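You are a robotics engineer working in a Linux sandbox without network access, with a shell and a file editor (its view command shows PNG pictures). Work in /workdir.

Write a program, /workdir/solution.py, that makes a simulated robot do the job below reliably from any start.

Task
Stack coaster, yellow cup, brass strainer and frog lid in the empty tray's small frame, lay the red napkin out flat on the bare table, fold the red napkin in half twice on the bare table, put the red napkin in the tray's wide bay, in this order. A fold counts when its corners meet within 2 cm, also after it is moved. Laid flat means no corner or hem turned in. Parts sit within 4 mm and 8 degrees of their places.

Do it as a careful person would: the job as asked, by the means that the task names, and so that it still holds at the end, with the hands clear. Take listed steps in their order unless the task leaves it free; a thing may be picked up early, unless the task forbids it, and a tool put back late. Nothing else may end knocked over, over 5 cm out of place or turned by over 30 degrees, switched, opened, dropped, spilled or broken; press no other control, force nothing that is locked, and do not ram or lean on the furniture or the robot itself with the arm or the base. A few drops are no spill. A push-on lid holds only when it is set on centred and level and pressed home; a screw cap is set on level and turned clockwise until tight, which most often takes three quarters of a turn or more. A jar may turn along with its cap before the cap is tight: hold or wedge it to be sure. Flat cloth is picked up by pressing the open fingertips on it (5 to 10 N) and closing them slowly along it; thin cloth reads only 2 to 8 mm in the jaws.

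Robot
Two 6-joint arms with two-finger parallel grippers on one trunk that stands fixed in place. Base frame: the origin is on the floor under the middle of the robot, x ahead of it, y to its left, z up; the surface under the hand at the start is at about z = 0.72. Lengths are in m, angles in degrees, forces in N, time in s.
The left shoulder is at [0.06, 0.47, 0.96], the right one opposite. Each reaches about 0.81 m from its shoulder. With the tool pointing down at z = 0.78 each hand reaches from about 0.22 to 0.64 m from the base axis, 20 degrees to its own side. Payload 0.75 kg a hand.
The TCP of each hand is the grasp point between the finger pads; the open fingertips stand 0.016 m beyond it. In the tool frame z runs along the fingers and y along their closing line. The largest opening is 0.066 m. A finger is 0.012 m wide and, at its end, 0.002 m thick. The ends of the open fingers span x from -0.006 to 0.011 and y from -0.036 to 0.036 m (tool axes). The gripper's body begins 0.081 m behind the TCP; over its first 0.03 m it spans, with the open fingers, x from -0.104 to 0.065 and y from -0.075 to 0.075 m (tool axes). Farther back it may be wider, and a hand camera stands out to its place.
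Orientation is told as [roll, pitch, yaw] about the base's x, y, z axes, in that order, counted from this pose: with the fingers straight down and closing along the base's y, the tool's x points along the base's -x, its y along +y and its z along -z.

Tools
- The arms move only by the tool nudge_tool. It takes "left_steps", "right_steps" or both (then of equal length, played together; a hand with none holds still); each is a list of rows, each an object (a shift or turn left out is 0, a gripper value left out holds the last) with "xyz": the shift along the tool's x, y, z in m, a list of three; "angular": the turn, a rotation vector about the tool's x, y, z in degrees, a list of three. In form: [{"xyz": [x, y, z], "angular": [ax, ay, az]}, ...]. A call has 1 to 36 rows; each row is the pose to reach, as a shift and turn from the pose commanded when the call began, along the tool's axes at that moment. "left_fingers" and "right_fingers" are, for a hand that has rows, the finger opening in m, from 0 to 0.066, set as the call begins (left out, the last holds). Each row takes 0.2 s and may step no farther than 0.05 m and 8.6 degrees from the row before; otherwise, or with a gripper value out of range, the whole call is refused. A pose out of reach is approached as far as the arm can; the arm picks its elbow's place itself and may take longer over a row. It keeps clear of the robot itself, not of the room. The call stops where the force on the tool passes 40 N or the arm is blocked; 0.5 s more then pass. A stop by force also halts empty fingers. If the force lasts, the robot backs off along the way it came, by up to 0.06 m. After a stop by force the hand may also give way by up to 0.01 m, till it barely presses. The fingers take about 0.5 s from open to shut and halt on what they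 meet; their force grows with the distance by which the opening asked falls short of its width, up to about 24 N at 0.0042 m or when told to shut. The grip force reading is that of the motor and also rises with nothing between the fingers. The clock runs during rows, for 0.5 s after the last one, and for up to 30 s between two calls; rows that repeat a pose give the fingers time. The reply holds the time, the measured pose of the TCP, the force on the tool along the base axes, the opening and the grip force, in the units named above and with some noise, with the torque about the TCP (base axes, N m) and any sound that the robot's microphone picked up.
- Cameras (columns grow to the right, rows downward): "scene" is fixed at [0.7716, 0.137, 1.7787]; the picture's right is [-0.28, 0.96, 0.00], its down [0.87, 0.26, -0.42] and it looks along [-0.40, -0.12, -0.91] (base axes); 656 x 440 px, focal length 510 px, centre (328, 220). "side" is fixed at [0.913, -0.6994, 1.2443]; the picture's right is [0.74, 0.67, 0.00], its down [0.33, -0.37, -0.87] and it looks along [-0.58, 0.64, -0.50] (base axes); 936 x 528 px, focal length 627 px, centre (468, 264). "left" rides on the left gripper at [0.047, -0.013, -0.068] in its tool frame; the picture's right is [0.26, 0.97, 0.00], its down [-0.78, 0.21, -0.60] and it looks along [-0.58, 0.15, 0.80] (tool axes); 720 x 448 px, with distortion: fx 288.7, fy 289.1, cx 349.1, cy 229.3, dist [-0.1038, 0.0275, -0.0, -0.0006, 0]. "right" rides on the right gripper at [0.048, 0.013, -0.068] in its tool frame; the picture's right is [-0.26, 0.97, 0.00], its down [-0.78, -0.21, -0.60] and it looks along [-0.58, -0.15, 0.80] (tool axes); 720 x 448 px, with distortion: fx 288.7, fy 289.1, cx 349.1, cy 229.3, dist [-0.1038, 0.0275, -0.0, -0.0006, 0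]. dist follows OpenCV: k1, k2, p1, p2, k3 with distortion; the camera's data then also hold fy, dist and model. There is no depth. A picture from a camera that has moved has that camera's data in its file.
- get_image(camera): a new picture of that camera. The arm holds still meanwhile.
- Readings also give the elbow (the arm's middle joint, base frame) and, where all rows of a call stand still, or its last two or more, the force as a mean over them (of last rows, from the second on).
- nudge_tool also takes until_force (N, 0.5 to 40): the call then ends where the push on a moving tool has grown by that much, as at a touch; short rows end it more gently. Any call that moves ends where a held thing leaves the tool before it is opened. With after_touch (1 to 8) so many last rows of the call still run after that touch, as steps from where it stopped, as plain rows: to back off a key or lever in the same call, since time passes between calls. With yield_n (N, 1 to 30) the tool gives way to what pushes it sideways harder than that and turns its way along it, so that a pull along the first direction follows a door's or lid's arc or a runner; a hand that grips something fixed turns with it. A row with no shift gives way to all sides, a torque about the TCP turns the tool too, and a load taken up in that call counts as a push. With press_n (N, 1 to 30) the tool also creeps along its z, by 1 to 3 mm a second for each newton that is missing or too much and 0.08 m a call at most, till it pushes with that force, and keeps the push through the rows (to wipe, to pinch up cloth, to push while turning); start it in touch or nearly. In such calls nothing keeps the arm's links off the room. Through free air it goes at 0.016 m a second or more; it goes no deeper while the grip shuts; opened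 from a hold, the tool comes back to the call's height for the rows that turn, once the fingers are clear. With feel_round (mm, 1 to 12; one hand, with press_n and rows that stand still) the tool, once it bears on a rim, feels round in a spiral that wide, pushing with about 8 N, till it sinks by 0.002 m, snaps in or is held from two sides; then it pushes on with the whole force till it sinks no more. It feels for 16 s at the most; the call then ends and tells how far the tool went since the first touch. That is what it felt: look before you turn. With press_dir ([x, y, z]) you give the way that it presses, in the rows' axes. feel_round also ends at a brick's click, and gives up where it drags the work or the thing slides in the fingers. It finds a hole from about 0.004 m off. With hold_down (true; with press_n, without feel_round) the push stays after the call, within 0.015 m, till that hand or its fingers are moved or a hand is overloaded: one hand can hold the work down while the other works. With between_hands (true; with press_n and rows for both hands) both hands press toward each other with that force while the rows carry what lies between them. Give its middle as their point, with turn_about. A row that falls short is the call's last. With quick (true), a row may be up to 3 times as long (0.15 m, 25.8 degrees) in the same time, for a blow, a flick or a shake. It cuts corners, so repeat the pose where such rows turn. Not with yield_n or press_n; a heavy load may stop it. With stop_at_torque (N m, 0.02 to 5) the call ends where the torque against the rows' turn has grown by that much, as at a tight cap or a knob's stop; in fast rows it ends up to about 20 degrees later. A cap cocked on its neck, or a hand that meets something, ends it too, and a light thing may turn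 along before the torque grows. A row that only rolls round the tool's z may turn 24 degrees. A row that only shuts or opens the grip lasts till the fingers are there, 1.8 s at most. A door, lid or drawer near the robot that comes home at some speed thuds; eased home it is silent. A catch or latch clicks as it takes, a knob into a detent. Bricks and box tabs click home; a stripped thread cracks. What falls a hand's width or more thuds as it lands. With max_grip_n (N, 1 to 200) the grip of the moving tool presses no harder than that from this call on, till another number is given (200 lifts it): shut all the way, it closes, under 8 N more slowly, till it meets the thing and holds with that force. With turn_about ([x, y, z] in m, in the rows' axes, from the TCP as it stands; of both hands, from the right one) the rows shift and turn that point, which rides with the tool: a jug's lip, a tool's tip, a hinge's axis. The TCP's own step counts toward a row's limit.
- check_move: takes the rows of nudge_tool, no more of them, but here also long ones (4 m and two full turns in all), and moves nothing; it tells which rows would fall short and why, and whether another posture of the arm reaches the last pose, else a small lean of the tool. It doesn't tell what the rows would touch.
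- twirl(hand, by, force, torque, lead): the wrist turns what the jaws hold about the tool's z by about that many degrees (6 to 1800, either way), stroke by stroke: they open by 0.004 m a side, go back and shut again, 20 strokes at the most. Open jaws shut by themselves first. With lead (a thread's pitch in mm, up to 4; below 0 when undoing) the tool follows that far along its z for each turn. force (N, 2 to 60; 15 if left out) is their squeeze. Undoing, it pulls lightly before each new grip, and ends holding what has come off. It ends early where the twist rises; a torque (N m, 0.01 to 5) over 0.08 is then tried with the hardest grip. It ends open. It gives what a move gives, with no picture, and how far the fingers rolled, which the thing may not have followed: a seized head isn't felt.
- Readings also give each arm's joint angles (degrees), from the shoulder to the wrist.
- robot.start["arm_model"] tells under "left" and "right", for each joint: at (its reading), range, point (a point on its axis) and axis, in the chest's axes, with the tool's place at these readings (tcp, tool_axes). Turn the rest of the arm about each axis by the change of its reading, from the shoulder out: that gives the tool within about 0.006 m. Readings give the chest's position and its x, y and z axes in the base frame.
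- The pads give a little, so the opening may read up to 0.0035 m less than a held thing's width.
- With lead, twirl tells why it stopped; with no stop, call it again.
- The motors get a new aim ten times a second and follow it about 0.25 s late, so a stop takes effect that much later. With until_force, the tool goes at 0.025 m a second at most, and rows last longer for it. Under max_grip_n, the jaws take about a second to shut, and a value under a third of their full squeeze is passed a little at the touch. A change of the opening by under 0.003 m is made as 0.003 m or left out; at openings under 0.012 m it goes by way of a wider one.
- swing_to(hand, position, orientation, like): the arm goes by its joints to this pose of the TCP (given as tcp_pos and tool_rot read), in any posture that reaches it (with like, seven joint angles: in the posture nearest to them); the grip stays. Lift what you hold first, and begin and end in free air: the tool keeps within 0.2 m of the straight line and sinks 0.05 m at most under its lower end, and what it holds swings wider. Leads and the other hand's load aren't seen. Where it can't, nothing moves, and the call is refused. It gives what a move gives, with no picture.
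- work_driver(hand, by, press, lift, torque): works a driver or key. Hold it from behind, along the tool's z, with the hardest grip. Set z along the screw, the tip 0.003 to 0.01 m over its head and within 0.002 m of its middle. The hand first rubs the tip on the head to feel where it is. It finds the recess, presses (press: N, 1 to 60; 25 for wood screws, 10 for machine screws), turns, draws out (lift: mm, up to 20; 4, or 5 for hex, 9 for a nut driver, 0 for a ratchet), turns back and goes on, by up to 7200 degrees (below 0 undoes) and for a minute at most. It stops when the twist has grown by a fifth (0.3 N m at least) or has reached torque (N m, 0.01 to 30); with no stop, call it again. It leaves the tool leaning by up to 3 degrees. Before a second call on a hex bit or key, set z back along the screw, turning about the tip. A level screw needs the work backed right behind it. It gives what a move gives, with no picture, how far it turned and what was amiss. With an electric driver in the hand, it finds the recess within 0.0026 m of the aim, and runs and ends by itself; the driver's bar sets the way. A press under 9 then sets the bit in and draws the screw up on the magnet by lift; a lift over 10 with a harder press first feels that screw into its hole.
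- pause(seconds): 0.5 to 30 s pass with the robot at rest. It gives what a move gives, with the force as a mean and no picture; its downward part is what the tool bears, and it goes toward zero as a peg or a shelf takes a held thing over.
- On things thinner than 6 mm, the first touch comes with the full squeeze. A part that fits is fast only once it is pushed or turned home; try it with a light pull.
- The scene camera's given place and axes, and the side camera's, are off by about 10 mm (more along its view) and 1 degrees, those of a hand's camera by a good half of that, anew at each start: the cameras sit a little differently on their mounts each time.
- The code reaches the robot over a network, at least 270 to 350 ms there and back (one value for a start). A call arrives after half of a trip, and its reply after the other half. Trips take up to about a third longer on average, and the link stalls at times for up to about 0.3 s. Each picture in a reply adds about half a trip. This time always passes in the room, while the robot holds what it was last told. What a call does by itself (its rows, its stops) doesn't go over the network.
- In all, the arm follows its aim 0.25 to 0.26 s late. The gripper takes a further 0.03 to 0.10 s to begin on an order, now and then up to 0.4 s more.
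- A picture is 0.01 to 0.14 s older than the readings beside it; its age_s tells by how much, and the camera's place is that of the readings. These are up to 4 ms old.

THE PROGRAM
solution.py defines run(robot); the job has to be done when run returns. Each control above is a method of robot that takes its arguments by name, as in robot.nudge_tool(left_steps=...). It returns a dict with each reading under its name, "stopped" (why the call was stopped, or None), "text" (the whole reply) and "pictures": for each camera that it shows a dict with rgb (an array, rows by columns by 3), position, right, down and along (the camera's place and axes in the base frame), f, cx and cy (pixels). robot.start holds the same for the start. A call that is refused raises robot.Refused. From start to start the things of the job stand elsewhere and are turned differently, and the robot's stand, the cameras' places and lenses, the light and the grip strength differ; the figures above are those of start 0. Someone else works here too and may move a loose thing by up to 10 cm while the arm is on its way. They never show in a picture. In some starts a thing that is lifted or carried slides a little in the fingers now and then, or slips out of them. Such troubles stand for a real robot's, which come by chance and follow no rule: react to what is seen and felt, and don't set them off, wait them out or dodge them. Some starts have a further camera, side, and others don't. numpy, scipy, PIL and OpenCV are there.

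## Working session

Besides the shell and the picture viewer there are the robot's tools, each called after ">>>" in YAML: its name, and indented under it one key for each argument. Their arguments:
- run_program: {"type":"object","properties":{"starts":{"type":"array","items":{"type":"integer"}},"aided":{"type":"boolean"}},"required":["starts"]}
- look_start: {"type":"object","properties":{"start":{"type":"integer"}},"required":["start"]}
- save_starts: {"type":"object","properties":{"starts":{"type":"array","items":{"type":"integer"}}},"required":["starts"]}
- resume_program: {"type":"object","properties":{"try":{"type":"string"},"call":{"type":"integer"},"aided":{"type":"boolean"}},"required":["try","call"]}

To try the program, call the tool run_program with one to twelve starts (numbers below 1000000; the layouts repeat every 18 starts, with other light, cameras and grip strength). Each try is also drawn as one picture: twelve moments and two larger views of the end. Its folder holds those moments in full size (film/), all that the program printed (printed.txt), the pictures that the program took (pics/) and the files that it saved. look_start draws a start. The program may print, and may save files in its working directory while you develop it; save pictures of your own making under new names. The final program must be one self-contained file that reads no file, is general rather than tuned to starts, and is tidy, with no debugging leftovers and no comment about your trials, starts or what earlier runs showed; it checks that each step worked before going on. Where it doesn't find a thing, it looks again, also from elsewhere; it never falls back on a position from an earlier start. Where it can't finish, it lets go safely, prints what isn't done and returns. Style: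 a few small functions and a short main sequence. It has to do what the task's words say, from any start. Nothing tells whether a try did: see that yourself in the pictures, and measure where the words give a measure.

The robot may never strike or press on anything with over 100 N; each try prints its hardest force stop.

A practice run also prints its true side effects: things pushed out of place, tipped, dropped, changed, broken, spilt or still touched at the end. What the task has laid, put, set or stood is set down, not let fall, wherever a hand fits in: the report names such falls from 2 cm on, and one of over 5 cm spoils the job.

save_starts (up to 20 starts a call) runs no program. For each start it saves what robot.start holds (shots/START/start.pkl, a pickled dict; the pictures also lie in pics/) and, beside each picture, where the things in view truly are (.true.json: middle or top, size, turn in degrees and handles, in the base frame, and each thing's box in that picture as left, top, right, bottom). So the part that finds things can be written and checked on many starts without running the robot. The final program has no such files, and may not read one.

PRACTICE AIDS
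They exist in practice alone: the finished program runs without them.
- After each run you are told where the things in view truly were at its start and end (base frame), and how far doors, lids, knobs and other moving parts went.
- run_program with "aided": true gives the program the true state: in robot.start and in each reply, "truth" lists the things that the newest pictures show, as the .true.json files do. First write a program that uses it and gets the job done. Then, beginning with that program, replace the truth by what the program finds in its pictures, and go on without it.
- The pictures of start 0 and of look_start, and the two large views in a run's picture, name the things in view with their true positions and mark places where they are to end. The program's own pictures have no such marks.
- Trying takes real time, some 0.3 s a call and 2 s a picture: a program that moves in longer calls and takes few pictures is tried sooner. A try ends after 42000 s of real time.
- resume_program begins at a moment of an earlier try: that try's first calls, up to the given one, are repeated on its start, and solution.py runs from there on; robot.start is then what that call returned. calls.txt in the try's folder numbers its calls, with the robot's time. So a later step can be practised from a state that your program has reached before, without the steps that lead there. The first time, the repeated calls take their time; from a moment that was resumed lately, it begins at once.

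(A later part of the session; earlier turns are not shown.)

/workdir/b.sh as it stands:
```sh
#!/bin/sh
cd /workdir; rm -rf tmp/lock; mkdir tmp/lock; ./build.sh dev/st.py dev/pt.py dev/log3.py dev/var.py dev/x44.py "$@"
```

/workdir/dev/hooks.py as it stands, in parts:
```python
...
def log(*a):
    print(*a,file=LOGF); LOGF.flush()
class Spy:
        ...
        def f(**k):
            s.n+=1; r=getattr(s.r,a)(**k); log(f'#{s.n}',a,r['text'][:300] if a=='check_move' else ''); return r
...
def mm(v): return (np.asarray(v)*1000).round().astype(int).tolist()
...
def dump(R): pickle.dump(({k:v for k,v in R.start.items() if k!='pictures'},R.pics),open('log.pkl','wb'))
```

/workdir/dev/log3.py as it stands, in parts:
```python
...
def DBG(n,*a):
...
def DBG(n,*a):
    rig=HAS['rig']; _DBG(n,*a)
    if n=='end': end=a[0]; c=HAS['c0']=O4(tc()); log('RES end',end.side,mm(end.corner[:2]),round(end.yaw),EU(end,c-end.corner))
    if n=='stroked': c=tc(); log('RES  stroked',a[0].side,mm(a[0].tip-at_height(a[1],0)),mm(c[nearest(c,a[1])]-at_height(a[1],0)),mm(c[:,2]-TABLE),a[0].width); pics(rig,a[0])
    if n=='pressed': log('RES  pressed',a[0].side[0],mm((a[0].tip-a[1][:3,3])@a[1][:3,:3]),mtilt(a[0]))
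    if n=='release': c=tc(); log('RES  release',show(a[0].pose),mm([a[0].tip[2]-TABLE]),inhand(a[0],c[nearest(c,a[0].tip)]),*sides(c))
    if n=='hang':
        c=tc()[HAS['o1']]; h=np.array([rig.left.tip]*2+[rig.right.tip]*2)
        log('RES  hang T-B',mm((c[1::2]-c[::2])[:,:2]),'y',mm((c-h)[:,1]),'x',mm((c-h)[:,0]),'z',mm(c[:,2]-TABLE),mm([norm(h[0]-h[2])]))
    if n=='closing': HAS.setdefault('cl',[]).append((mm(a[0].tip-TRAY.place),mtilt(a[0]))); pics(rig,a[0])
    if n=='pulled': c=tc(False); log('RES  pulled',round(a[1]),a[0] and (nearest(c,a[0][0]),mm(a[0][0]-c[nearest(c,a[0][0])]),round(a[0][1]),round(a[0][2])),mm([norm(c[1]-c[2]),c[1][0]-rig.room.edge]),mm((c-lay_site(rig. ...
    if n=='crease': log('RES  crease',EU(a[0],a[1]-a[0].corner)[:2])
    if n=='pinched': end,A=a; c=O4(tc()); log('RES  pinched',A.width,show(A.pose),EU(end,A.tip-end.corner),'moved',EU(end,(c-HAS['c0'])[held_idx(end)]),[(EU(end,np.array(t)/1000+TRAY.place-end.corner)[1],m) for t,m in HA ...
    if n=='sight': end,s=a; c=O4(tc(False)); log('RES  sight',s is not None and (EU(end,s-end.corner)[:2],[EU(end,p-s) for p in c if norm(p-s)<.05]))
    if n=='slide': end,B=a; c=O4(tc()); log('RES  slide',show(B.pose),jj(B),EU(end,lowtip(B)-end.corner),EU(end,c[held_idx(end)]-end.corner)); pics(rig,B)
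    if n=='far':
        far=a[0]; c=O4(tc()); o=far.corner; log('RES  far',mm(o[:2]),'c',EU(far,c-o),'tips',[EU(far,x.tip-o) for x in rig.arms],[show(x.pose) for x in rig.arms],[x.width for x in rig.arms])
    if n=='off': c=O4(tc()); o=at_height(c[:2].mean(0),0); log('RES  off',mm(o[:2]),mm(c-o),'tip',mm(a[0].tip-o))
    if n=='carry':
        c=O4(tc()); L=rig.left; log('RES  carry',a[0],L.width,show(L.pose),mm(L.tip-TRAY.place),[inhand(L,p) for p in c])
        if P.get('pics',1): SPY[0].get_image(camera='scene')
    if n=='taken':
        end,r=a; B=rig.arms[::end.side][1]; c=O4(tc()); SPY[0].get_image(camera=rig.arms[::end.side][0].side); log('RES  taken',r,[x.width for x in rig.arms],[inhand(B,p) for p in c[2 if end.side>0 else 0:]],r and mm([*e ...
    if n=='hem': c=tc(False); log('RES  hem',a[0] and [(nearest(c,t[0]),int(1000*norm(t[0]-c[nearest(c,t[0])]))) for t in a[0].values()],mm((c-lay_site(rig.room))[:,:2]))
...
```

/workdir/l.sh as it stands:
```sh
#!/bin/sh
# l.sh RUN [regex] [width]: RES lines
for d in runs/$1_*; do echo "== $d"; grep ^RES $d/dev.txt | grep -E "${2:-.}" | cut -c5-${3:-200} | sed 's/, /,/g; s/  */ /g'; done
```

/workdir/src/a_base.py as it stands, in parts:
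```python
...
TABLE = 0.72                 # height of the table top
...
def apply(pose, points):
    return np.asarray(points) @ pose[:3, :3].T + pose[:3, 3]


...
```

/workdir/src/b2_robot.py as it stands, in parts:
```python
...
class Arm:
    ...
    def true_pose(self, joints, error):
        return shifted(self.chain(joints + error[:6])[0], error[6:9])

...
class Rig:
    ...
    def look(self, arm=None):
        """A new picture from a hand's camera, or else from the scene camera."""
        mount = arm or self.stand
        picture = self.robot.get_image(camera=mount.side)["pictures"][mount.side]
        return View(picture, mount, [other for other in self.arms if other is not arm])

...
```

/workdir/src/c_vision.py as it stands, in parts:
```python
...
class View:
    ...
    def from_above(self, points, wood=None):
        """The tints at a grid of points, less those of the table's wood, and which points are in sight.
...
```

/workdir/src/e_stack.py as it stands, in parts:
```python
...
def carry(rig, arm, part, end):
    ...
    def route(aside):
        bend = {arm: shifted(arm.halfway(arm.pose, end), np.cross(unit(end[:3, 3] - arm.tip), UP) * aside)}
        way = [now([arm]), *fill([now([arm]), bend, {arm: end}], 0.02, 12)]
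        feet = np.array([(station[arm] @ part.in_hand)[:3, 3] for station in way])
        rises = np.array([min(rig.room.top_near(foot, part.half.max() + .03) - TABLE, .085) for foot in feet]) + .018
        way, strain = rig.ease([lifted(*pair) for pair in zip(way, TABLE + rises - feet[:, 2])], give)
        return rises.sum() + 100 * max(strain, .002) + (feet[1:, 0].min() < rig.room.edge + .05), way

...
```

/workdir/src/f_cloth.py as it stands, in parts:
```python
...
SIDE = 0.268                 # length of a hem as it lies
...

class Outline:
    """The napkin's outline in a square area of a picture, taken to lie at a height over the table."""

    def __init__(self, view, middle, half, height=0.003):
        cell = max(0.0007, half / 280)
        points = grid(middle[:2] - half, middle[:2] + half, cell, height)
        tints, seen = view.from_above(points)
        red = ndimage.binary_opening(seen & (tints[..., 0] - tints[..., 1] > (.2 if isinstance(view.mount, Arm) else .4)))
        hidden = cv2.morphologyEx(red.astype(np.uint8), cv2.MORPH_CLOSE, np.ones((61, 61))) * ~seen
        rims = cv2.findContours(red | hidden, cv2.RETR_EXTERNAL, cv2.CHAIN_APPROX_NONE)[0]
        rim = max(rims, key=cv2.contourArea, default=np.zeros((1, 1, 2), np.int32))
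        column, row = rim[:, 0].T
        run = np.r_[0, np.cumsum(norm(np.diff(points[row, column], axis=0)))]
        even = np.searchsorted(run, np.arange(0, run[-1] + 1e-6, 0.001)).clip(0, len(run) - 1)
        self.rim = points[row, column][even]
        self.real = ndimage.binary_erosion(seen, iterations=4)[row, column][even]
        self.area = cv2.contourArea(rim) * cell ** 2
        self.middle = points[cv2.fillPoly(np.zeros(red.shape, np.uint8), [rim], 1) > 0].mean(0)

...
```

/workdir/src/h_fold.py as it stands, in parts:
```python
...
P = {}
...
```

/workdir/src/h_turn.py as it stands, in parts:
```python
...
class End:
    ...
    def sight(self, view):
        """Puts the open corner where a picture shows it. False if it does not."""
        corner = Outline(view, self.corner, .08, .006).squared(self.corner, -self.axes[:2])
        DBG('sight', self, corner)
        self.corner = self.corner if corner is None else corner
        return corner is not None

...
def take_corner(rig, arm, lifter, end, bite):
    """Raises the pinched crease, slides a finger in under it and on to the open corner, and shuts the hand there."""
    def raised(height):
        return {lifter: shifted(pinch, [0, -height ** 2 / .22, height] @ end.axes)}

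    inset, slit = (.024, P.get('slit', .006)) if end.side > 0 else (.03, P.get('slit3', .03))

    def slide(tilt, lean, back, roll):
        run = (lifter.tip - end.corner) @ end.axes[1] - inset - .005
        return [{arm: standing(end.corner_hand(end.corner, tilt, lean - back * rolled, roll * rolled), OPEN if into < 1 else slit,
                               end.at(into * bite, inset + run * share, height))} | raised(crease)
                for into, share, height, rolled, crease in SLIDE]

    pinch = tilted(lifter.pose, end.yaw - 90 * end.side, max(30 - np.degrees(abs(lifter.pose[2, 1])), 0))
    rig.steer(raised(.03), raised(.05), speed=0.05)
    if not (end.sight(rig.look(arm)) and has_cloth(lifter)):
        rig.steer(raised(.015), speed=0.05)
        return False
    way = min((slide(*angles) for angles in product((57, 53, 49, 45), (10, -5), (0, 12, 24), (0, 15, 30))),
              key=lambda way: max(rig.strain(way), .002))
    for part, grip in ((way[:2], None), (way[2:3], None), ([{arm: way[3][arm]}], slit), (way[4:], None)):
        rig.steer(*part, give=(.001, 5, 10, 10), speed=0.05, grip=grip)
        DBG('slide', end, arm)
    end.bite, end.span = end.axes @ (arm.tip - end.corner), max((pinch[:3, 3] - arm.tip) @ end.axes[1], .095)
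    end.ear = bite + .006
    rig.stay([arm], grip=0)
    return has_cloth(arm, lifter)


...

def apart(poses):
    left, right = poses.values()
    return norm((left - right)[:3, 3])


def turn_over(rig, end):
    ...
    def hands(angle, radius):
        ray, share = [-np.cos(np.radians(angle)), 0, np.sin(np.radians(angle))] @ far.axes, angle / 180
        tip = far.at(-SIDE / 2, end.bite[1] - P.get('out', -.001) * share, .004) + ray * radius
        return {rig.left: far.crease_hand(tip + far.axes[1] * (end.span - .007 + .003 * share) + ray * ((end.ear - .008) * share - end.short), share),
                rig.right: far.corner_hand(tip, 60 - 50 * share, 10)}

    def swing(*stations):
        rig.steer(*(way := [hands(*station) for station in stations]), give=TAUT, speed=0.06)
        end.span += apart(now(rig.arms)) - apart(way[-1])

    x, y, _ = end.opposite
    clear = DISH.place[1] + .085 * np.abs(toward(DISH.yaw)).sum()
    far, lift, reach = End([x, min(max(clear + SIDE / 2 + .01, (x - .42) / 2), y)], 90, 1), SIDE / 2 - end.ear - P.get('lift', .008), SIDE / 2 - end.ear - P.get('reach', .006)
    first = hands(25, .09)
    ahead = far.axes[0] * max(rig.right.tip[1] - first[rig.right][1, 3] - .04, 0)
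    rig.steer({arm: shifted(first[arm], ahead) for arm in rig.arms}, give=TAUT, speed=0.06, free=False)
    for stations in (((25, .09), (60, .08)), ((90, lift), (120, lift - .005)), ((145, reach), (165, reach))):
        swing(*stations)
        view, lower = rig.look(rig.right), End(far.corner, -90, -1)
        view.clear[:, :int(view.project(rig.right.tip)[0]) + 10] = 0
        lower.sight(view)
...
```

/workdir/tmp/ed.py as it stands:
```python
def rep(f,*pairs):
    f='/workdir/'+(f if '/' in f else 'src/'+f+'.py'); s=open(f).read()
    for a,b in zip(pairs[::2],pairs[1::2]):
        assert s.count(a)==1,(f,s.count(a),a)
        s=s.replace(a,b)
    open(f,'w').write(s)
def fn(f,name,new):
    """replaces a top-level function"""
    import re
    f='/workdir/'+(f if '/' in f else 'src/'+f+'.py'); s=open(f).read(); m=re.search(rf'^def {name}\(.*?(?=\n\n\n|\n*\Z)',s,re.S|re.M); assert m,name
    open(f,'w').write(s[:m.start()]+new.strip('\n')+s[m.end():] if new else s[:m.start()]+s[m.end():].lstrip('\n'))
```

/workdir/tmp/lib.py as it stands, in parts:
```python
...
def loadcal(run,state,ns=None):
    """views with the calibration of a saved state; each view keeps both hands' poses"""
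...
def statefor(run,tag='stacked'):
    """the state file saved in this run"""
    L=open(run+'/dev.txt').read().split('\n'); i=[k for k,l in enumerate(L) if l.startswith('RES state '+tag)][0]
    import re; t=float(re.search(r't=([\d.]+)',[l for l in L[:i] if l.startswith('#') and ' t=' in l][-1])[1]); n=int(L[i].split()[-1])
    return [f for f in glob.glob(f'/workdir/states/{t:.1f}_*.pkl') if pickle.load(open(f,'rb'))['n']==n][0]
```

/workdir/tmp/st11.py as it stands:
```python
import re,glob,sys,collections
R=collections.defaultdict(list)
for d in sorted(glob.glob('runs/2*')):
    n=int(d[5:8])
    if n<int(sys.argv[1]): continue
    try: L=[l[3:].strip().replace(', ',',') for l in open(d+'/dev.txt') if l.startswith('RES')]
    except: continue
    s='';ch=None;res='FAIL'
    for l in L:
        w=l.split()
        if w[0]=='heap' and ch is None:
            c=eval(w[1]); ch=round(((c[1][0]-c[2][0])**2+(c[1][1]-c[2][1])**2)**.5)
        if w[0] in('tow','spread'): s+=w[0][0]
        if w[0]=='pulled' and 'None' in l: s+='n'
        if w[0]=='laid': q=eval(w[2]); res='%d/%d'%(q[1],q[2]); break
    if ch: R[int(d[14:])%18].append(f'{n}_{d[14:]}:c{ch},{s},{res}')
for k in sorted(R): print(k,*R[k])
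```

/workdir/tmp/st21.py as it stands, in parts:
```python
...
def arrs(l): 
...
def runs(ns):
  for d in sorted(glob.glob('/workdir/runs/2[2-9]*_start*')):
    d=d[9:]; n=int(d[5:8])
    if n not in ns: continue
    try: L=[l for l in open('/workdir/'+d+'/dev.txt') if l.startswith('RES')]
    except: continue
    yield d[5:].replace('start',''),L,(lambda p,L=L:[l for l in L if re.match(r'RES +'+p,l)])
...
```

View /workdir/tmp/v.png

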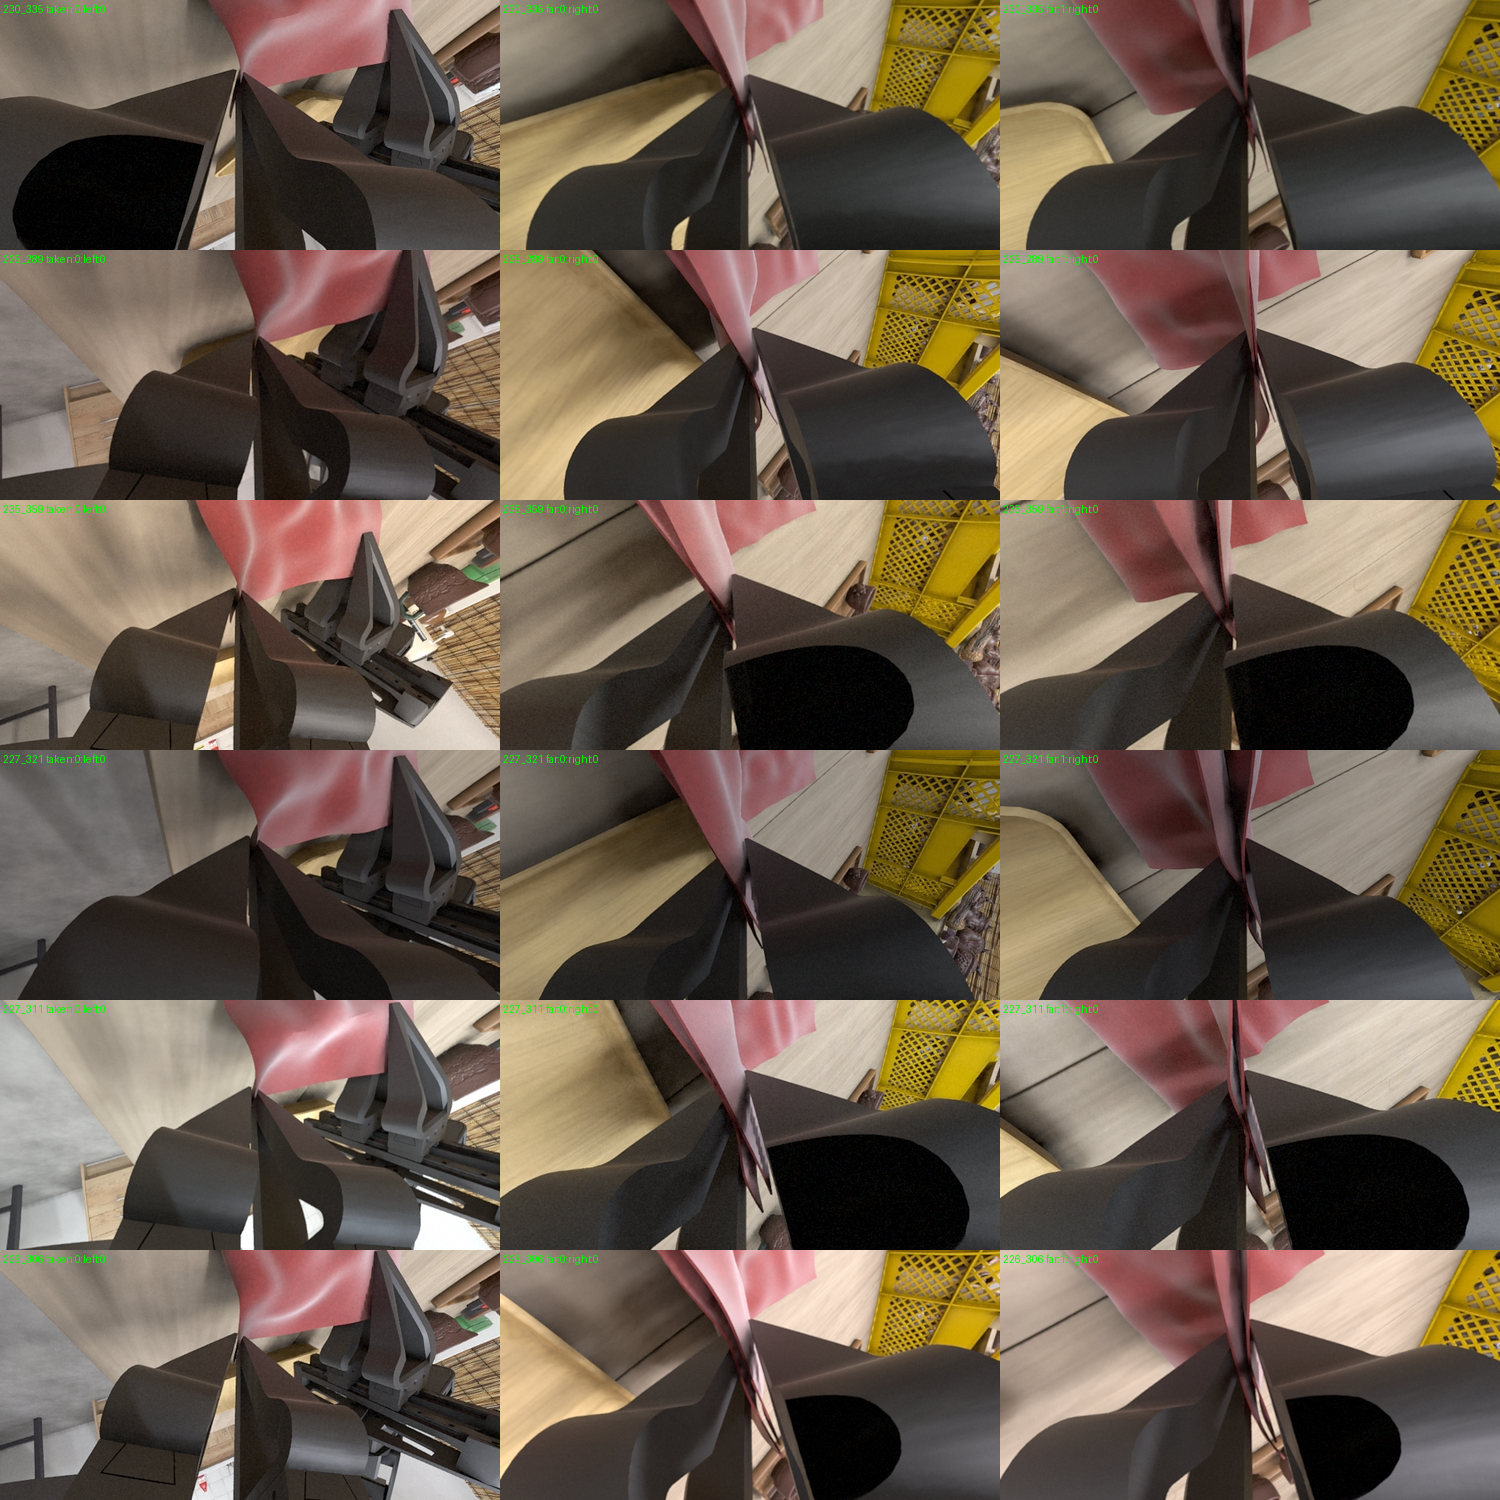

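```bash
cd /workdir; cat tmp/lib.py | head -50; sed -n '/^class View/,/^class [A-U]/p' src/c_vision.py | head -75
```

```text
import sys; sys.path.insert(0,"/workdir/tmp")
import pickle,sys,json,glob,time
for f in sorted(glob.glob('/workdir/src/*.py')): exec(compile(open(f).read(),f,'exec'))
np.set_printoptions(precision=3,suppress=True,linewidth=200)
def truth(n):
    T={}
    for f in glob.glob(f'/workdir/shots/{n}/pics/*.true.json'):
        for t in json.load(open(f))['things']: T[t['name']]=t
    if 'guest tray' not in T: b=T["tray's wide bay"]['top']; T['guest tray']=dict(centre=[b[0],b[1]-.044,.728],yaw=-90.,foot_top_z=[.72,.736])
    return T
def startof(n): return pickle.load(open(f'/workdir/shots/{n}/start.pkl','rb'))
def furnish_true(room,T):
    t=np.array(T['guest tray']['centre']); d=T['bamboo dish']
    room.put('tray',t,[.095,.14,.008]); room.put('stack',[t[0],t[1]-.0915,.775],[.026,.026,.055])
    room.put('dish',d['centre'],[.086,.086,.011],d['yaw']); room.put('crate',[t[0]+.115+.2,t[1]+.04+.2,.875],[.2,.2,.155])
NAMES={'guest tray':TRAY,'bamboo dish':DISH,'wooden coaster':COASTER,'yellow guest cup':CUP,'brass strainer':STRAINER,'frog lid':LID}
def tpose(t):
    return level([*t['centre'][:2],t['foot_top_z'][0] if 'foot_top_z' in t else TABLE],t['yaw']+90)
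def draw(view,things,im=None,s=1):
    im=cv2.resize(view.rgb[...,::-1].copy(),None,fx=s,fy=s,interpolation=cv2.INTER_CUBIC) if im is None else im
    for th in things:
        p=view.project(apply(th.pose,th.hull))
        if np.abs(p).max()<3000: cv2.polylines(im,[cv2.convexHull(((p+.5)*s*16-8).astype(np.int32))],True,(0,255,0),1,cv2.LINE_AA,4)
    return im
from mont import mont
from PIL import Image
class Fake:
    def __init__(s,start): s.start=start
def loadrun(run,ns=None):
    start,P=pickle.load(open(run+'/log.pkl','rb')); rig=Rig(Fake(start)); V=[]; T={t['name']:t for t in start.get('truth',[])}
    F=sorted([f for f in glob.glob(run+'/pics/*.png') if '/000_' not in f],key=lambda f:int(f.split('/')[-1].split('_')[0]))[-len(P):]
    for (n,cam,last,pic,tr),f in zip(P,F):
        for a in rig.arms: a.note(last)
        T.update({t['name']:t for t in tr or []})
        m=rig.stand if cam=='scene' else getattr(rig,cam,None)
        if m is None or (ns and n not in ns): continue
        v=View({**pic,'rgb':np.array(Image.open(f).convert('RGB'))},m,[a for a in rig.arms if a is not m]); v.n=n; v.f=f; v.T=dict(T); V.append(v)
    return rig,V,T
def loadcal(run,state,ns=None):
    """views with the calibration of a saved state; each view keeps both hands' poses"""
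    S=pickle.load(open(state,'rb')); start,P=pickle.load(open(run+'/log.pkl','rb')); start=dict(start); start['arm_model']=S['model']; rig=Rig(Fake(start)); V=[]
    for a,e,w in zip((*rig.arms,rig.stand),S['err'],S['woods']): a.error,a.wood=e,w
    for th,p in zip(THINGS,S['poses']): th.put(p)
    rig.room.boxes,rig.room.edge=S['boxes'],S['edge']; T={}
    F=sorted([f for f in glob.glob(run+'/pics/*.png') if '/000_' not in f],key=lambda f:int(f.split('/')[-1].split('_')[0]))[-len(P):]
    for (n,cam,last,pic,tr),f in zip(P,F):
        for a in rig.arms: a.note(last)
        T.update({t['name']:t for t in tr or []})
        m=rig.stand if cam=='scene' else getattr(rig,cam,None)
        if m is None or (ns and n not in ns): continue
class View:
    """One picture, and the way between its pixels and the base frame."""

    def __init__(self, picture, mount, others=()):
        self.rgb, self.mount = np.asarray(picture["rgb"]), mount
        axes = np.array([picture["right"], picture["down"], picture["along"]]).T
        self.given = frame(Rotation.from_matrix(axes).as_matrix(), picture["position"])
        self.lens = np.array([[picture["f"], 0, picture["cx"]],
                              [0, picture.get("fy", picture["f"]), picture["cy"]], [0, 0, 1.0]])
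        self.warp = np.array(picture.get("dist", np.zeros(5)), float)
        self.clear = np.ones(self.rgb.shape[:2], np.float32)
        if isinstance(mount, Arm):
            self.joints, self.width = mount.joints, mount.width
            self.given = np.linalg.inv(mount.read) @ self.given
        self.known = None
        self.mask_arms(others)
        soft = cv2.GaussianBlur(self.rgb.astype(np.float32), (0, 0), 0.7)
        logs = np.log(soft + 8)
        self.warmth = (soft[..., 0] - soft[..., 2]) / (soft.sum(2) + 10)
        self.tints = np.dstack([logs[..., 0] - logs[..., 1], logs[..., 1] - logs[..., 2], np.log(soft.mean(2) + 8)])
        if mount.wood is None:
            tints, seen = self.from_above(grid([.36, -.4], [.7, .3], .005), wood=0)
            bright = tints[seen][tints[seen][:, 2] > np.percentile(tints[seen][:, 2], 40)]
            mount.wood = np.median(bright, 0)

    def poses(self):
        """The poses of the hand, if any, and of the camera, with the mount's errors as now known."""
        error = self.mount.error
        if self.known is None or (self.known[0] != error).any():
            hand = self.mount.true_pose(self.joints, error) if isinstance(self.mount, Arm) else np.eye(4)
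            self.known = error.copy(), hand, hand @ nudged(self.given, error[-6:])
        return self.known[1:]

    hand = property(lambda self: self.poses()[0])
    pose = property(lambda self: self.poses()[1])

    def shows(self, point, within=9.0):
        """Whether a point falls on the picture; for a hand's camera, also whether it is this near."""
        near = norm(point - self.pose[:3, 3]) < within or isinstance(self.mount, Stand)
        return near and bool(np.all(np.abs(self.project(point) / self.clear.shape[::-1] - 0.5) < 0.55))

    def mask_arms(self, others):
        """Marks the pixels that the camera's own fingers or the other arms may cover."""
        eye = self.pose[:3, 3]
        if isinstance(self.mount, Arm):
            for side in (-1, 1):
                outline = [(x, side * (self.width / 2 + y), -back) for back, x0, x1, y1 in FINGER
                           for x in (x0, x1) for y in (-.002, y1)]
                pixels = self.project(apply(self.hand, outline)).astype(np.int32)
                cv2.fillConvexPoly(self.clear, cv2.convexHull(pixels), 0)
        for arm in others:
            for ball, radius in zip(*arm.outline()):
                if (ball - eye) @ self.pose[:3, 2] > 0.5 * norm(ball - eye):
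                    size = self.lens[0, 0] * (radius + 0.003) / ((ball - eye) @ self.pose[:3, 2])
                    cv2.circle(self.clear, self.project(ball).astype(int).tolist(), int(size), 0, -1)

    def without(self, *things):
        """The same picture with these things masked."""
        view = copy.copy(self)
        view.clear = self.clear.copy()
        for thing in things:
            pixels = self.project(apply(thing.pose, thing.hull * [1.1, 1.1, 1])).astype(np.int32)
            cv2.fillConvexPoly(view.clear, cv2.convexHull(pixels), 0)
        return view

    def project(self, points):
        """Pixels of points; those far outside the field of view stay far outside."""
        seen = (np.asarray(points) - self.pose[:3, 3]) @ self.pose[:3, :3]
        depth = np.maximum(seen[..., 2], 1e-3)
        x, y = seen[..., 0] / depth, seen[..., 1] / depth
        k1, k2, p1, p2, k3 = self.warp
        r = np.minimum(x * x + y * y, 4)
        gain = 1 + r * (k1 + r * (k2 + r * k3))
        u = x * gain + 2 * p1 * x * y + p2 * (r + 2 * x * x)
        v = y * gain + 2 * p2 * x * y + p1 * (r + 2 * y * y)
```

```bash
cd /workdir; sed -n '/def from_above/,/return/p' src/c_vision.py; sed -n 50,62p tmp/lib.py; cat > tmp/ear1.py <<'EOF'
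from lib import *
import re
from st21 import runs,arrs
D=[]
for name,L,g in runs((225,226,227,230,235)):
    far,off=g('far'),g('off')
    if not(len(far)==4 and len(off)>=2): continue
    run='/workdir/runs/'+name.replace('_','_start'); A=open(run+'/dev.txt').read().split('\n')
    i=[k for k,l in enumerate(A) if l.startswith('RES  far')][0]; j=max(k for k in range(i) if A[k].startswith('RES  taken'))
    n=int([l for l in A[:j] if re.match(r'#\d+ pic.*left',l)][-1].split()[0][1:])
    out=loadcal(run,statefor(run,'t1'),[n]); v=out[1][0]
    o=np.array(arrs(off[1])[1]); f=[arrs(l) for l in far]
    H=out[0].right.true_pose(out[0].right.joints,out[0].right.error)
    hands=getattr(v,'hands',None) or getattr(v,'H',None)
    D.append(dict(name=name,v=v,ih=np.array(arrs(A[j])[1]),o=o,f=f))
print([k for k in vars(v)])
pickle.dump([{**d,'v':None,**{k:getattr(d['v'],k) for k in ('rgb','lens','warp','pose','hands')},'wood':d['v'].mount.wood} for d in D],open('/workdir/tmp/ear.pkl','wb'))
EOF
time python3 tmp/ear1.py
```

```text
    def from_above(self, points, wood=None):
        """The tints at a grid of points, less those of the table's wood, and which points are in sight.

        Tints are the logs of red over green, of green over blue and of the brightness.
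        """
        pixels = self.project(points)
        return sample(self.tints, pixels) - (self.mount.wood if wood is None else wood), sample(self.clear, pixels) > .99
        if m is None or (ns and n not in ns): continue
        v=View({**pic,'rgb':np.array(Image.open(f).convert('RGB'))},m,[a for a in rig.arms if a is not m]); v.n=n; v.f=f; v.T=dict(T); v.hands=[(a.pose,a.width) for a in rig.arms]; V.append(v)
    return rig,V
def statefor(run,tag='stacked'):
    """the state file saved in this run"""
    L=open(run+'/dev.txt').read().split('\n'); i=[k for k,l in enumerate(L) if l.startswith('RES state '+tag)][0]
    import re; t=float(re.search(r't=([\d.]+)',[l for l in L[:i] if l.startswith('#') and ' t=' in l][-1])[1]); n=int(L[i].split()[-1])
    return [f for f in glob.glob(f'/workdir/states/{t:.1f}_*.pkl') if pickle.load(open(f,'rb'))['n']==n][0]
['rgb', 'mount', 'given', 'lens', 'warp', 'clear', 'joints', 'width', 'known', 'warmth', 'tints', 'n', 'f', 'T', 'hands']
real	0m7.147s
user	0m6.911s
sys	0m0.224s
```

```bash
cd /workdir; cat > tmp/ear2.py <<'EOF'
exec(open('/workdir/tmp/ear1.py').read().split('print([k')[0])
rows=[];ims=[]
xs=np.array([.02,.03,.04,.05,.06]); zs=np.arange(0,.07,.001)
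for d in D:
    v=d['v']; H=v.hands[1][0]
    pts=apply(H,[[[x,0,-z] for z in zs] for x in xs]); t,seen=v.from_above(pts); red=(t[...,0]-t[...,1]>.2)
    e=red.sum(1); tb=d['o'][2:,:2].mean(0); ear=-d['ih'][:,2].mean(); f=d['f']
    ab=lambda k: f[k][0][1]
    ok=not(abs(tb[1])>25 or abs(tb[0])>20 or abs(d['ih'][0,2]-d['ih'][1,2])>20 or d['o'][2:,2].max()>9 or abs(d['o'][2,1]-d['o'][3,1])>15)
    rows.append((ear,tb[1],ok,ab(1)-ab(0),*e)); 
    print(d['name'],round(ear),e,seen.sum(1),round(tb[1]),ok,ab(1)-ab(0))
A=np.array(rows,float); B=A[A[:,2]>0]
print(np.corrcoef(B.T)[:2]); print(B.mean(0),B.std(0))
for y in (0,1):
  for cols in ([4],[5],[6],[5,8],[5,3]):
    X=np.c_[B[:,cols],np.ones(len(B))]; b=np.linalg.lstsq(X,B[:,y],rcond=None)[0]; print(y,cols,b,(B[:,y]-X@b).std())
EOF
python3 tmp/ear2.py 2>/dev/null | sort -k2 -n | cut -c1-150
```

```text
0 [4] [ 1.049 -5.503] 3.6504176322589936
0 [5, 3] [0.803 0.207 2.346] 4.405906023087216
0 [5, 8] [ 1.014 -0.107  0.619] 4.477093927553889
0 [5] [ 0.936 -0.379] 4.532780585844492
0 [6] [0.776 6.42 ] 5.561853513725264
1 [4] [  0.472 -15.228] 7.562068987507777
1 [5, 3] [ 0.011  0.593 -3.979] 7.0895944168977625
1 [5, 8] [ 0.649 -0.356 -8.481] 7.353007402977633
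1 [5] [  0.39  -11.785] 7.717686070364456
1 [6] [ 0.271 -7.071] 7.905566008740978
 [ 0.535  1.       nan  0.478  0.35   0.294  0.203  0.125 -0.077]]
[[ 1.     0.535    nan  0.588  0.865  0.782  0.644  0.605  0.355]
[34.397  2.707  1.    10.586 38.034 37.172 36.034 34.931 36.345] [7.273 8.073 0.    6.446 5.997 6.08  6.037 5.675 7.941]
225_292 15 [19 19 20 20 22] [15 30 40 34 27] 6 True 0
225_261 17 [36 35 32 30 40] [13 27 40 36 39] -54 False -27
225_290 18 [34 33 39 48 58] [15 30 43 38 29] -14 False 22
225_293 18 [29 28 26 26 29] [16 33 39 54 46] -12 False 2
227_318 18 [22 19 27 36 45] [14 27 39 31 23] -8 False 6
235_354 20 [31 31 37 33 22] [17 26 19 13  6] -13 True 9
235_358 24 [35 33 30 37 46] [16 33 46 46 41] -8 False -1
235_352 25 [38 38 38 38 38] [14 28 41 39 41] -2 False -5
225_289 26 [42 45 47 47 49] [18 37 52 62 61] -10 True 8
225_294 26 [32 31 32 32 32] [15 31 46 48 49] 6 False 23
226_303 26 [34 31 29 44 37] [18 35 40 32 23] 0 False 4
227_315 26 [36 34 32 40 46] [15 30 42 40 32] -72 False -5
235_353 26 [32 31 30 31 35] [20 32 25 18 11] -4 False 1
226_290 27 [30 29 38 50 56] [16 31 43 35 26] -7 False 4
225_279 28 [34 34 33 35 55] [17 33 48 46 46] -11 True -6
235_359 28 [34 32 29 29 30] [15 29 42 42 42] -6 True 7
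226_296 29 [45 48 50 51 52] [19 36 49 60 58] -10 False 0
227_309 29 [33 31 29 28 28] [18 34 48 53 49] -54 False 0
227_316 29 [35 35 35 33 44] [ 8 20 29 41 37] -82 False -6
230_326 29 [30 27 25 28 38] [17 35 49 48 38] 0 True 6
230_327 29 [31 30 29 31 37] [17 34 49 46 39] -60 False 5
225_248 30 [34 33 31 29 33] [18 34 49 49 42] -8 True 10
230_324 30 [38 38 38 36 35] [17 32 39 51 49] 8 True 15
230_331 30 [37 35 33 33 36] [16 33 47 54 51] 9 False -5
230_332 30 [34 34 32 34 44] [15 29 35 45 42] 6 True 3
230_335 30 [31 30 29 28 28] [12 31 36 49 42] -10 True 2
235_351 30 [31 35 38 35 35] [13 26 37 33 28] -6 False -6
225_296 32 [34 33 31 30 34] [14 29 38 43 41] 9 True 11
226_292 32 [37 36 35 33 32] [14 32 38 53 48] 4 True 10
227_307 32 [32 31 29 30 30] [18 35 49 53 45] 2 True 0
227_323 32 [39 39 37 36 36] [12 26 38 51 50] 6 True 20
226_304 34 [40 36 33 33 29] [16 30 42 45 43] 14 False 4
227_320 35 [37 36 33 32 31] [18 34 48 55 54] 6 True 15
227_312 36 [44 43 41 39 38] [17 32 45 48 49] 1 True 16
235_360 36 [39 39 38 37 37] [13 29 40 55 54] 0 True 14
225_287 37 [42 42 40 36 34] [ 9 30 34 47 43] -2 True 18
235_372 37 [31 44 42 38 41] [ 8 25 32 45 42] 4 False 13
227_321 38 [41 40 39 36 33] [11 20 34 47 49] 12 True 7
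230_328 38 [37 34 32 29 29] [ 9 24 32 46 42] -2 True 11
235_357 38 [41 39 38 36 40] [11 26 36 50 50] 11 True 14
235_350 41 [43 41 40 38 37] [17 31 45 46 45] 12 True 13
225_291 42 [41 38 37 42 45] [19 35 46 39 31] -22 False 8
226_289 42 [44 43 42 40 39] [12 25 37 52 52] 5 True 12
225_280 43 [46 43 39 36 38] [16 31 45 44 46] 0 False -3
230_334 43 [46 45 43 47 59] [18 35 47 48 45] -6 True 10
226_302 44 [42 41 39 37 35] [13 33 40 55 55] 12 True 24
226_306 44 [45 44 42 40 39] [18 34 49 53 53] 17 True 15
227_311 44 [43 41 40 38 37] [12 27 37 52 52] 14 True 18
227_319 44 [45 44 43 40 39] [11 22 35 48 49] 10 True 10
230_349 44 [45 44 42 40 39] [18 34 48 53 53] 4 True 15
```

```bash
cd /workdir/tmp; cat > e.py <<'EOF'
from ed import *
rep('h_turn',"    end.ear = bite + .006\n","",
"def apart(poses):",'''def held_length(rig):
    """How far the hem reaches in between the right hand's fingers, as the left hand sees it."""
    beside = apply(rig.right.pose, [np.linspace([.02, 0, 0], [.02, 0, -.059], 60)])
    return np.clip(redness(rig.look(rig.left), beside)[0].sum() / 1000, .027, .046)


def apart(poses):''',
"ray * ((end.ear - .008) * share - end.short)","ray * ((ear - .005) * share - end.short)",
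"    x, y, _ = end.opposite\n","    (x, y, _), ear = end.opposite, held_length(rig)\n    DBG('ear', ear)\n",
"SIDE / 2 - end.ear - P.get('lift', .008), SIDE / 2 - end.ear - P.get('reach', .006)","SIDE / 2 - ear - P.get('lift', .011), SIDE / 2 - ear - P.get('reach', .009)")
rep('f_cloth',"class Outline:",'''def redness(view, points):
    """Which points of a grid have the napkin's colour in a picture, and which are in sight."""
    tints, seen = view.from_above(points)
    return tints[..., 0] - tints[..., 1] > (.2 if isinstance(view.mount, Arm) else .4), seen


class Outline:''',
"""        tints, seen = view.from_above(points)
        red = ndimage.binary_opening(seen & (tints[..., 0] - tints[..., 1] > (.2 if isinstance(view.mount, Arm) else .4)))
""","""        red, seen = redness(view, points)
        red = ndimage.binary_opening(red & seen)
""")
s=open('../dev/log3.py').read()
s=s.replace("end.span,end.ear]","end.span]").replace("    if n=='crease':","    if n=='ear': log('RES  ear',mm([a[0]]))\n    if n=='crease':")
open('../dev/log3.py','w').write(s)
EOF
python3 e.py; cd ..; ./b.sh; python3 tmp/st11.py 2>/dev/null | tail -25; for r in 225 226 227 230 235; do ./l.sh $r 'heap|tow|laid' 130 | awk '/^==/{n=$2; s=""; t=0} {s=s"\n"$0} /^ tow/{t=1} /^laid/{if(t)print s; t=0}'; done | grep -v '^$' | cut -c1-120 | head -70
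```

```text
2311 solution.py
== runs/225_start261
heap [[92,141,2],[23,0,1],[177,-81,1],[153,129,1]] (0.39,0.761)
 tow [344,-92] [-20,35] [[388,60],[293,-61],[414,-180],[444,20]]
laid [1,2,3,0] [266,245,273,271] [355,389] [4,7,2,3] (0.94,0.732)
== runs/226_start299
heap [[135,143,3],[22,-13,1],[205,-84,1],[218,59,12]] (0.37,0.762)
 tow [464,48] [-31,-26] [[419,240],[306,88],[458,-20],[516,163]]
laid [1,2,3,0] [272,253,268,269] [365,386] [6,5,5,2] (0.9,0.734)
== runs/227_start315
heap [[73,144,6],[39,-36,3],[172,-88,1],[142,134,1]] (0.37,0.757)
 tow [359,-126] [-30,52] [[373,69],[294,-86],[391,-180],[434,24]]
laid [1,2,3,0] [259,258,269,274] [362,386] [11,8,3,6] (0.88,0.748)
== runs/227_start316
heap [[77,148,3],[34,-5,1],[163,-95,1],[234,79,8]] (0.43,0.757)
 tow [361,-93] [-20,35] [[385,74],[305,-62],[397,-181],[528,-25]]
laid [1,2,3,0] [265,268,272,271] [372,389] [1,6,5,7] (0.94,0.732)
== runs/227_start318
heap [[106,73,1],[0,-35,7],[182,-85,1],[148,127,0]] (0.45,0.766)
 tow [546,48] [-46,-39] [[469,169],[353,72],[512,-35],[537,191]]
laid [1,2,3,0] [271,262,255,263] [356,387] [7,9,0,1] (0.93,0.732)
== runs/230_start326
heap [[132,145,1],[-8,96,1],[194,-83,1],[200,133,1]] (0.47,0.773)
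 tow [570,-32] [-31,-26] [[527,161],[385,114],[553,-92],[597,142]]
laid [1,2,3,0] [266,267,269,270] [369,389] [3,7,3,2] (0.92,0.732)
== runs/230_start331
heap [[91,82,3],[109,-68,1],[232,-112,1],[256,78,10]] (0.4,0.764)
 tow [462,-90] [-50,87] [[406,131],[385,-21],[467,-138],[598,3]]
laid [1,2,3,0] [256,264,265,272] [361,386] [1,6,4,1] (0.92,0.738)
== runs/230_start335
heap [[222,116,1],[16,-9,1],[217,-95,1],[217,124,12]] (0.44,0.757)
 tow [486,46] [-31,-26] [[513,226],[301,99],[471,-21],[544,201]]
laid [1,2,3,0] [268,257,266,269] [364,386] [6,10,9,1] (0.92,0.731)
== runs/235_start352
heap [[112,167,3],[19,-8,1],[170,-101,1],[205,37,6]] (0.41,0.763)
 tow [328,-133] [-7,39] [[429,51],[282,-83],[476,-281],[528,-94]]
laid [1,2,3,0] [272,277,244,273] [373,381] [3,10,3,5] (0.9,0.743)
== runs/235_start353
heap [[189,77,1],[13,29,1],[229,-56,1],[215,55,9]] (0.36,0.771)
 tow [484,73] [-61,-51] [[480,178],[299,133],[448,-16],[503,157]]
laid [1,2,3,0] [265,262,266,271] [369,383] [5,14,6,9] (0.91,0.735)
== runs/235_start354
heap [[151,30,1],[-2,-69,1],[208,-78,11],[221,93,5]] (0.46,0.767)
 tow [566,56] [-92,-77] [[549,124],[323,43],[498,-74],[598,54]]
laid [1,2,3,0] [265,247,245,274] [358,371] [5,1,4,3] (0.86,0.739)
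== runs/235_start372
heap [[164,51,1],[-23,0,1],[244,-33,1],[241,116,2]] (0.49,0.76)
 tow [597,78] [-123,-103] [[545,118],[323,131],[505,-52],[645,109]]
laid [1,2,3,0] [273,257,239,273] [367,370] [9,1,2,4] (0.88,0.742)
```

```bash
cd /workdir/tmp; cat > e.py <<'EOF'
from ed import *
rep('e_stack',"part.half.max() + .03) - TABLE, .085) for foot in feet]) + .018","part.half.max() + .05) - TABLE, .085) for foot in feet]) + .02")
EOF
python3 e.py; cd ..; ./b.sh; timeout 200 python3 tmp/dry3.py 0 9 2>&1 | tail -8 | cut -c1-200
```

```text
2311 solution.py
Traceback (most recent call last):
  File "/workdir/tmp/dry3.py", line 25, in <module>
    end=take_end(r,1,.025,.037,6,0); turn_over(r,end); OUT.append('off '+r.stat()); y=r.right.tip[1]-.008; park(r); OUT.append('\n    y%.3f'%y); r.reset()
TypeError: take_end() missing 1 required positional argument: 'thickness'
```

```bash
cd /workdir; sed -i 's/take_end(r,1,.025,.037,6,0)/take_end(r,1,.025,.014,.037,6,0)/' tmp/dry3.py; sed -n 1,16p tmp/dry3.py | cut -c1-160; sed -i '0,/^for n in/s//held_length=lambda r:EAR\nfor n in/' tmp/dry3.py; sed -i '1a EAR=float(__import__("os").environ.get("EAR",.04))' tmp/dry3.py; (EAR=.027 timeout 200 python3 tmp/dry3.py 0 9 12 2>&1 | tail -8 | cut -c1-200 > tmp/o1.txt &  EAR=.046 timeout 200 python3 tmp/dry3.py 0 9 12 2>&1 | tail -8 | cut -c1-200; wait; cat tmp/o1.txt)
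```

```text
import sys,os; sys.path.insert(0,'tmp')
import lib
from dry import *
class FO:
    def __init__(s,*a): pass
    def squared(s,p,w): return at_height(p,0)
def show(P):
    z=P[:3,2]; return f'hd{heading(P[:3,1])-90:.0f} t{np.degrees(np.arccos(min(1,-z[2]))):.0f}>{heading(z):.0f}'
CUR={}; OUT=[]
def dbg(n,*a):
    if n in('pinched','slide','far','carry'): OUT.append((a[0] if n=='carry' else n)[:3]+' '+CUR['r'].stat()+(str([show(x.pose) for x in CUR['r'].arms]) if os.e
class FV:
    clear=np.ones((9,9)); project=lambda s,p:[1,1]
Dry.look=lambda s,a=None:FV()
lib.ear_length=lambda v:.03; lib.Outline=FO; lib.DBG=dbg
def rect(x0,x1,y0,y1): return np.array([[x0,y1,TABLE],[x0,y0,TABLE],[x1,y0,TABLE],[x1,y1,TABLE]])
                                   ~~~~~~~~~~~^^^^^
  File "/workdir/src/h_turn.py", line 128, in held_length
    return np.clip(redness(rig.look(rig.left), beside)[0].sum() / 1000, .027, .046)
                   ~~~~~~~^^^^^^^^^^^^^^^^^^^^^^^^^^^^
  File "/workdir/src/f_cloth.py", line 15, in redness
    tints, seen = view.from_above(points)
                  ^^^^^^^^^^^^^^^
AttributeError: 'FV' object has no attribute 'from_above'
                                   ~~~~~~~~~~~^^^^^
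  File "/workdir/src/h_turn.py", line 128, in held_length
    return np.clip(redness(rig.look(rig.left), beside)[0].sum() / 1000, .027, .046)
                   ~~~~~~~^^^^^^^^^^^^^^^^^^^^^^^^^^^^
  File "/workdir/src/f_cloth.py", line 15, in redness
    tints, seen = view.from_above(points)
                  ^^^^^^^^^^^^^^^
AttributeError: 'FV' object has no attribute 'from_above'
```

```bash
cd /workdir; sed -i 's/lib.ear_length=lambda v:.03/lib.held_length=lambda r:EAR/' tmp/dry3.py; (EAR=.027 timeout 200 python3 tmp/dry3.py 0 9 12 2>&1 | tail -8 | cut -c1-200 > tmp/o1.txt &  EAR=.046 timeout 200 python3 tmp/dry3.py 0 9 12 2>&1 | tail -8 | cut -c1-200; wait; cat tmp/o1.txt); cat > tmp/t.py <<'EOF'
exec(open('/workdir/tmp/ear1.py').read().split('print([k')[0].replace('(225,226,227,230,235)','(235,)'))
class R: pass
for d in D:
    r=R(); r.left=None; r.right=R(); r.right.pose=d['v'].hands[1][0]; r.look=lambda a:d['v']; print(held_length(r),end=' ')
EOF
python3 tmp/t.py
```

```text
0 [0.33  0.027] | pin hd-90 t21>-74 | sli hd-22 t55>110 | sli | sli | sli | far | far | far | far | off | 
    y0.049 | pin hd-270 t19>55 | sli hd-0 t55>-126 | sli | sli | sli | up | lay | lay | lay | off
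9 [ 0.305 -0.073] | pin hd-90 t45>-84 | sli hd-39 t55>108 | sli | sli | sli | far | far | far | far | off | 
    y0.036 | pin hd-270 t12>25 | sli hd19 t50>-109 | sli | sli | sli | up | lay | lay | lay | off
12 [0.373 0.12 ] | pin hd-90 t21>-74 | sli hd-47 t60>95 | sli | sli | sli | far | far | far | far | off | 
    y0.089 | pin hd90 t23>62 | sli hd47 t58>-92 | sli | sli | sli | up | lay | lay | lay | off
0 [0.33  0.027] | pin hd-90 t21>-74 | sli hd-22 t55>110 | sli | sli | sli | far | far | far | far | off | 
    y0.049 | pin hd-270 t19>55 | sli hd-0 t55>-126 | sli | sli | sli | up | lay | lay | lay | off
9 [ 0.305 -0.073] | pin hd-90 t45>-84 | sli hd-39 t55>108 | sli | sli | sli | far | far | far | far | off | 
    y0.036 | pin hd-270 t12>25 | sli hd19 t50>-109 | sli | sli | sli | up | lay | lay | lay | off
12 [0.373 0.12 ] | pin hd-90 t21>-74 | sli hd-47 t60>95 | sli | sli | sli | far | far | far | far | off | 
    y0.089 | pin hd90 t23>62 | sli hd47 t58>-92 | sli | sli | sli | up | lay | lay | lay | off
0.043 0.031 0.038 0.032 0.03 0.04 0.035 0.034 0.039 0.031 
```

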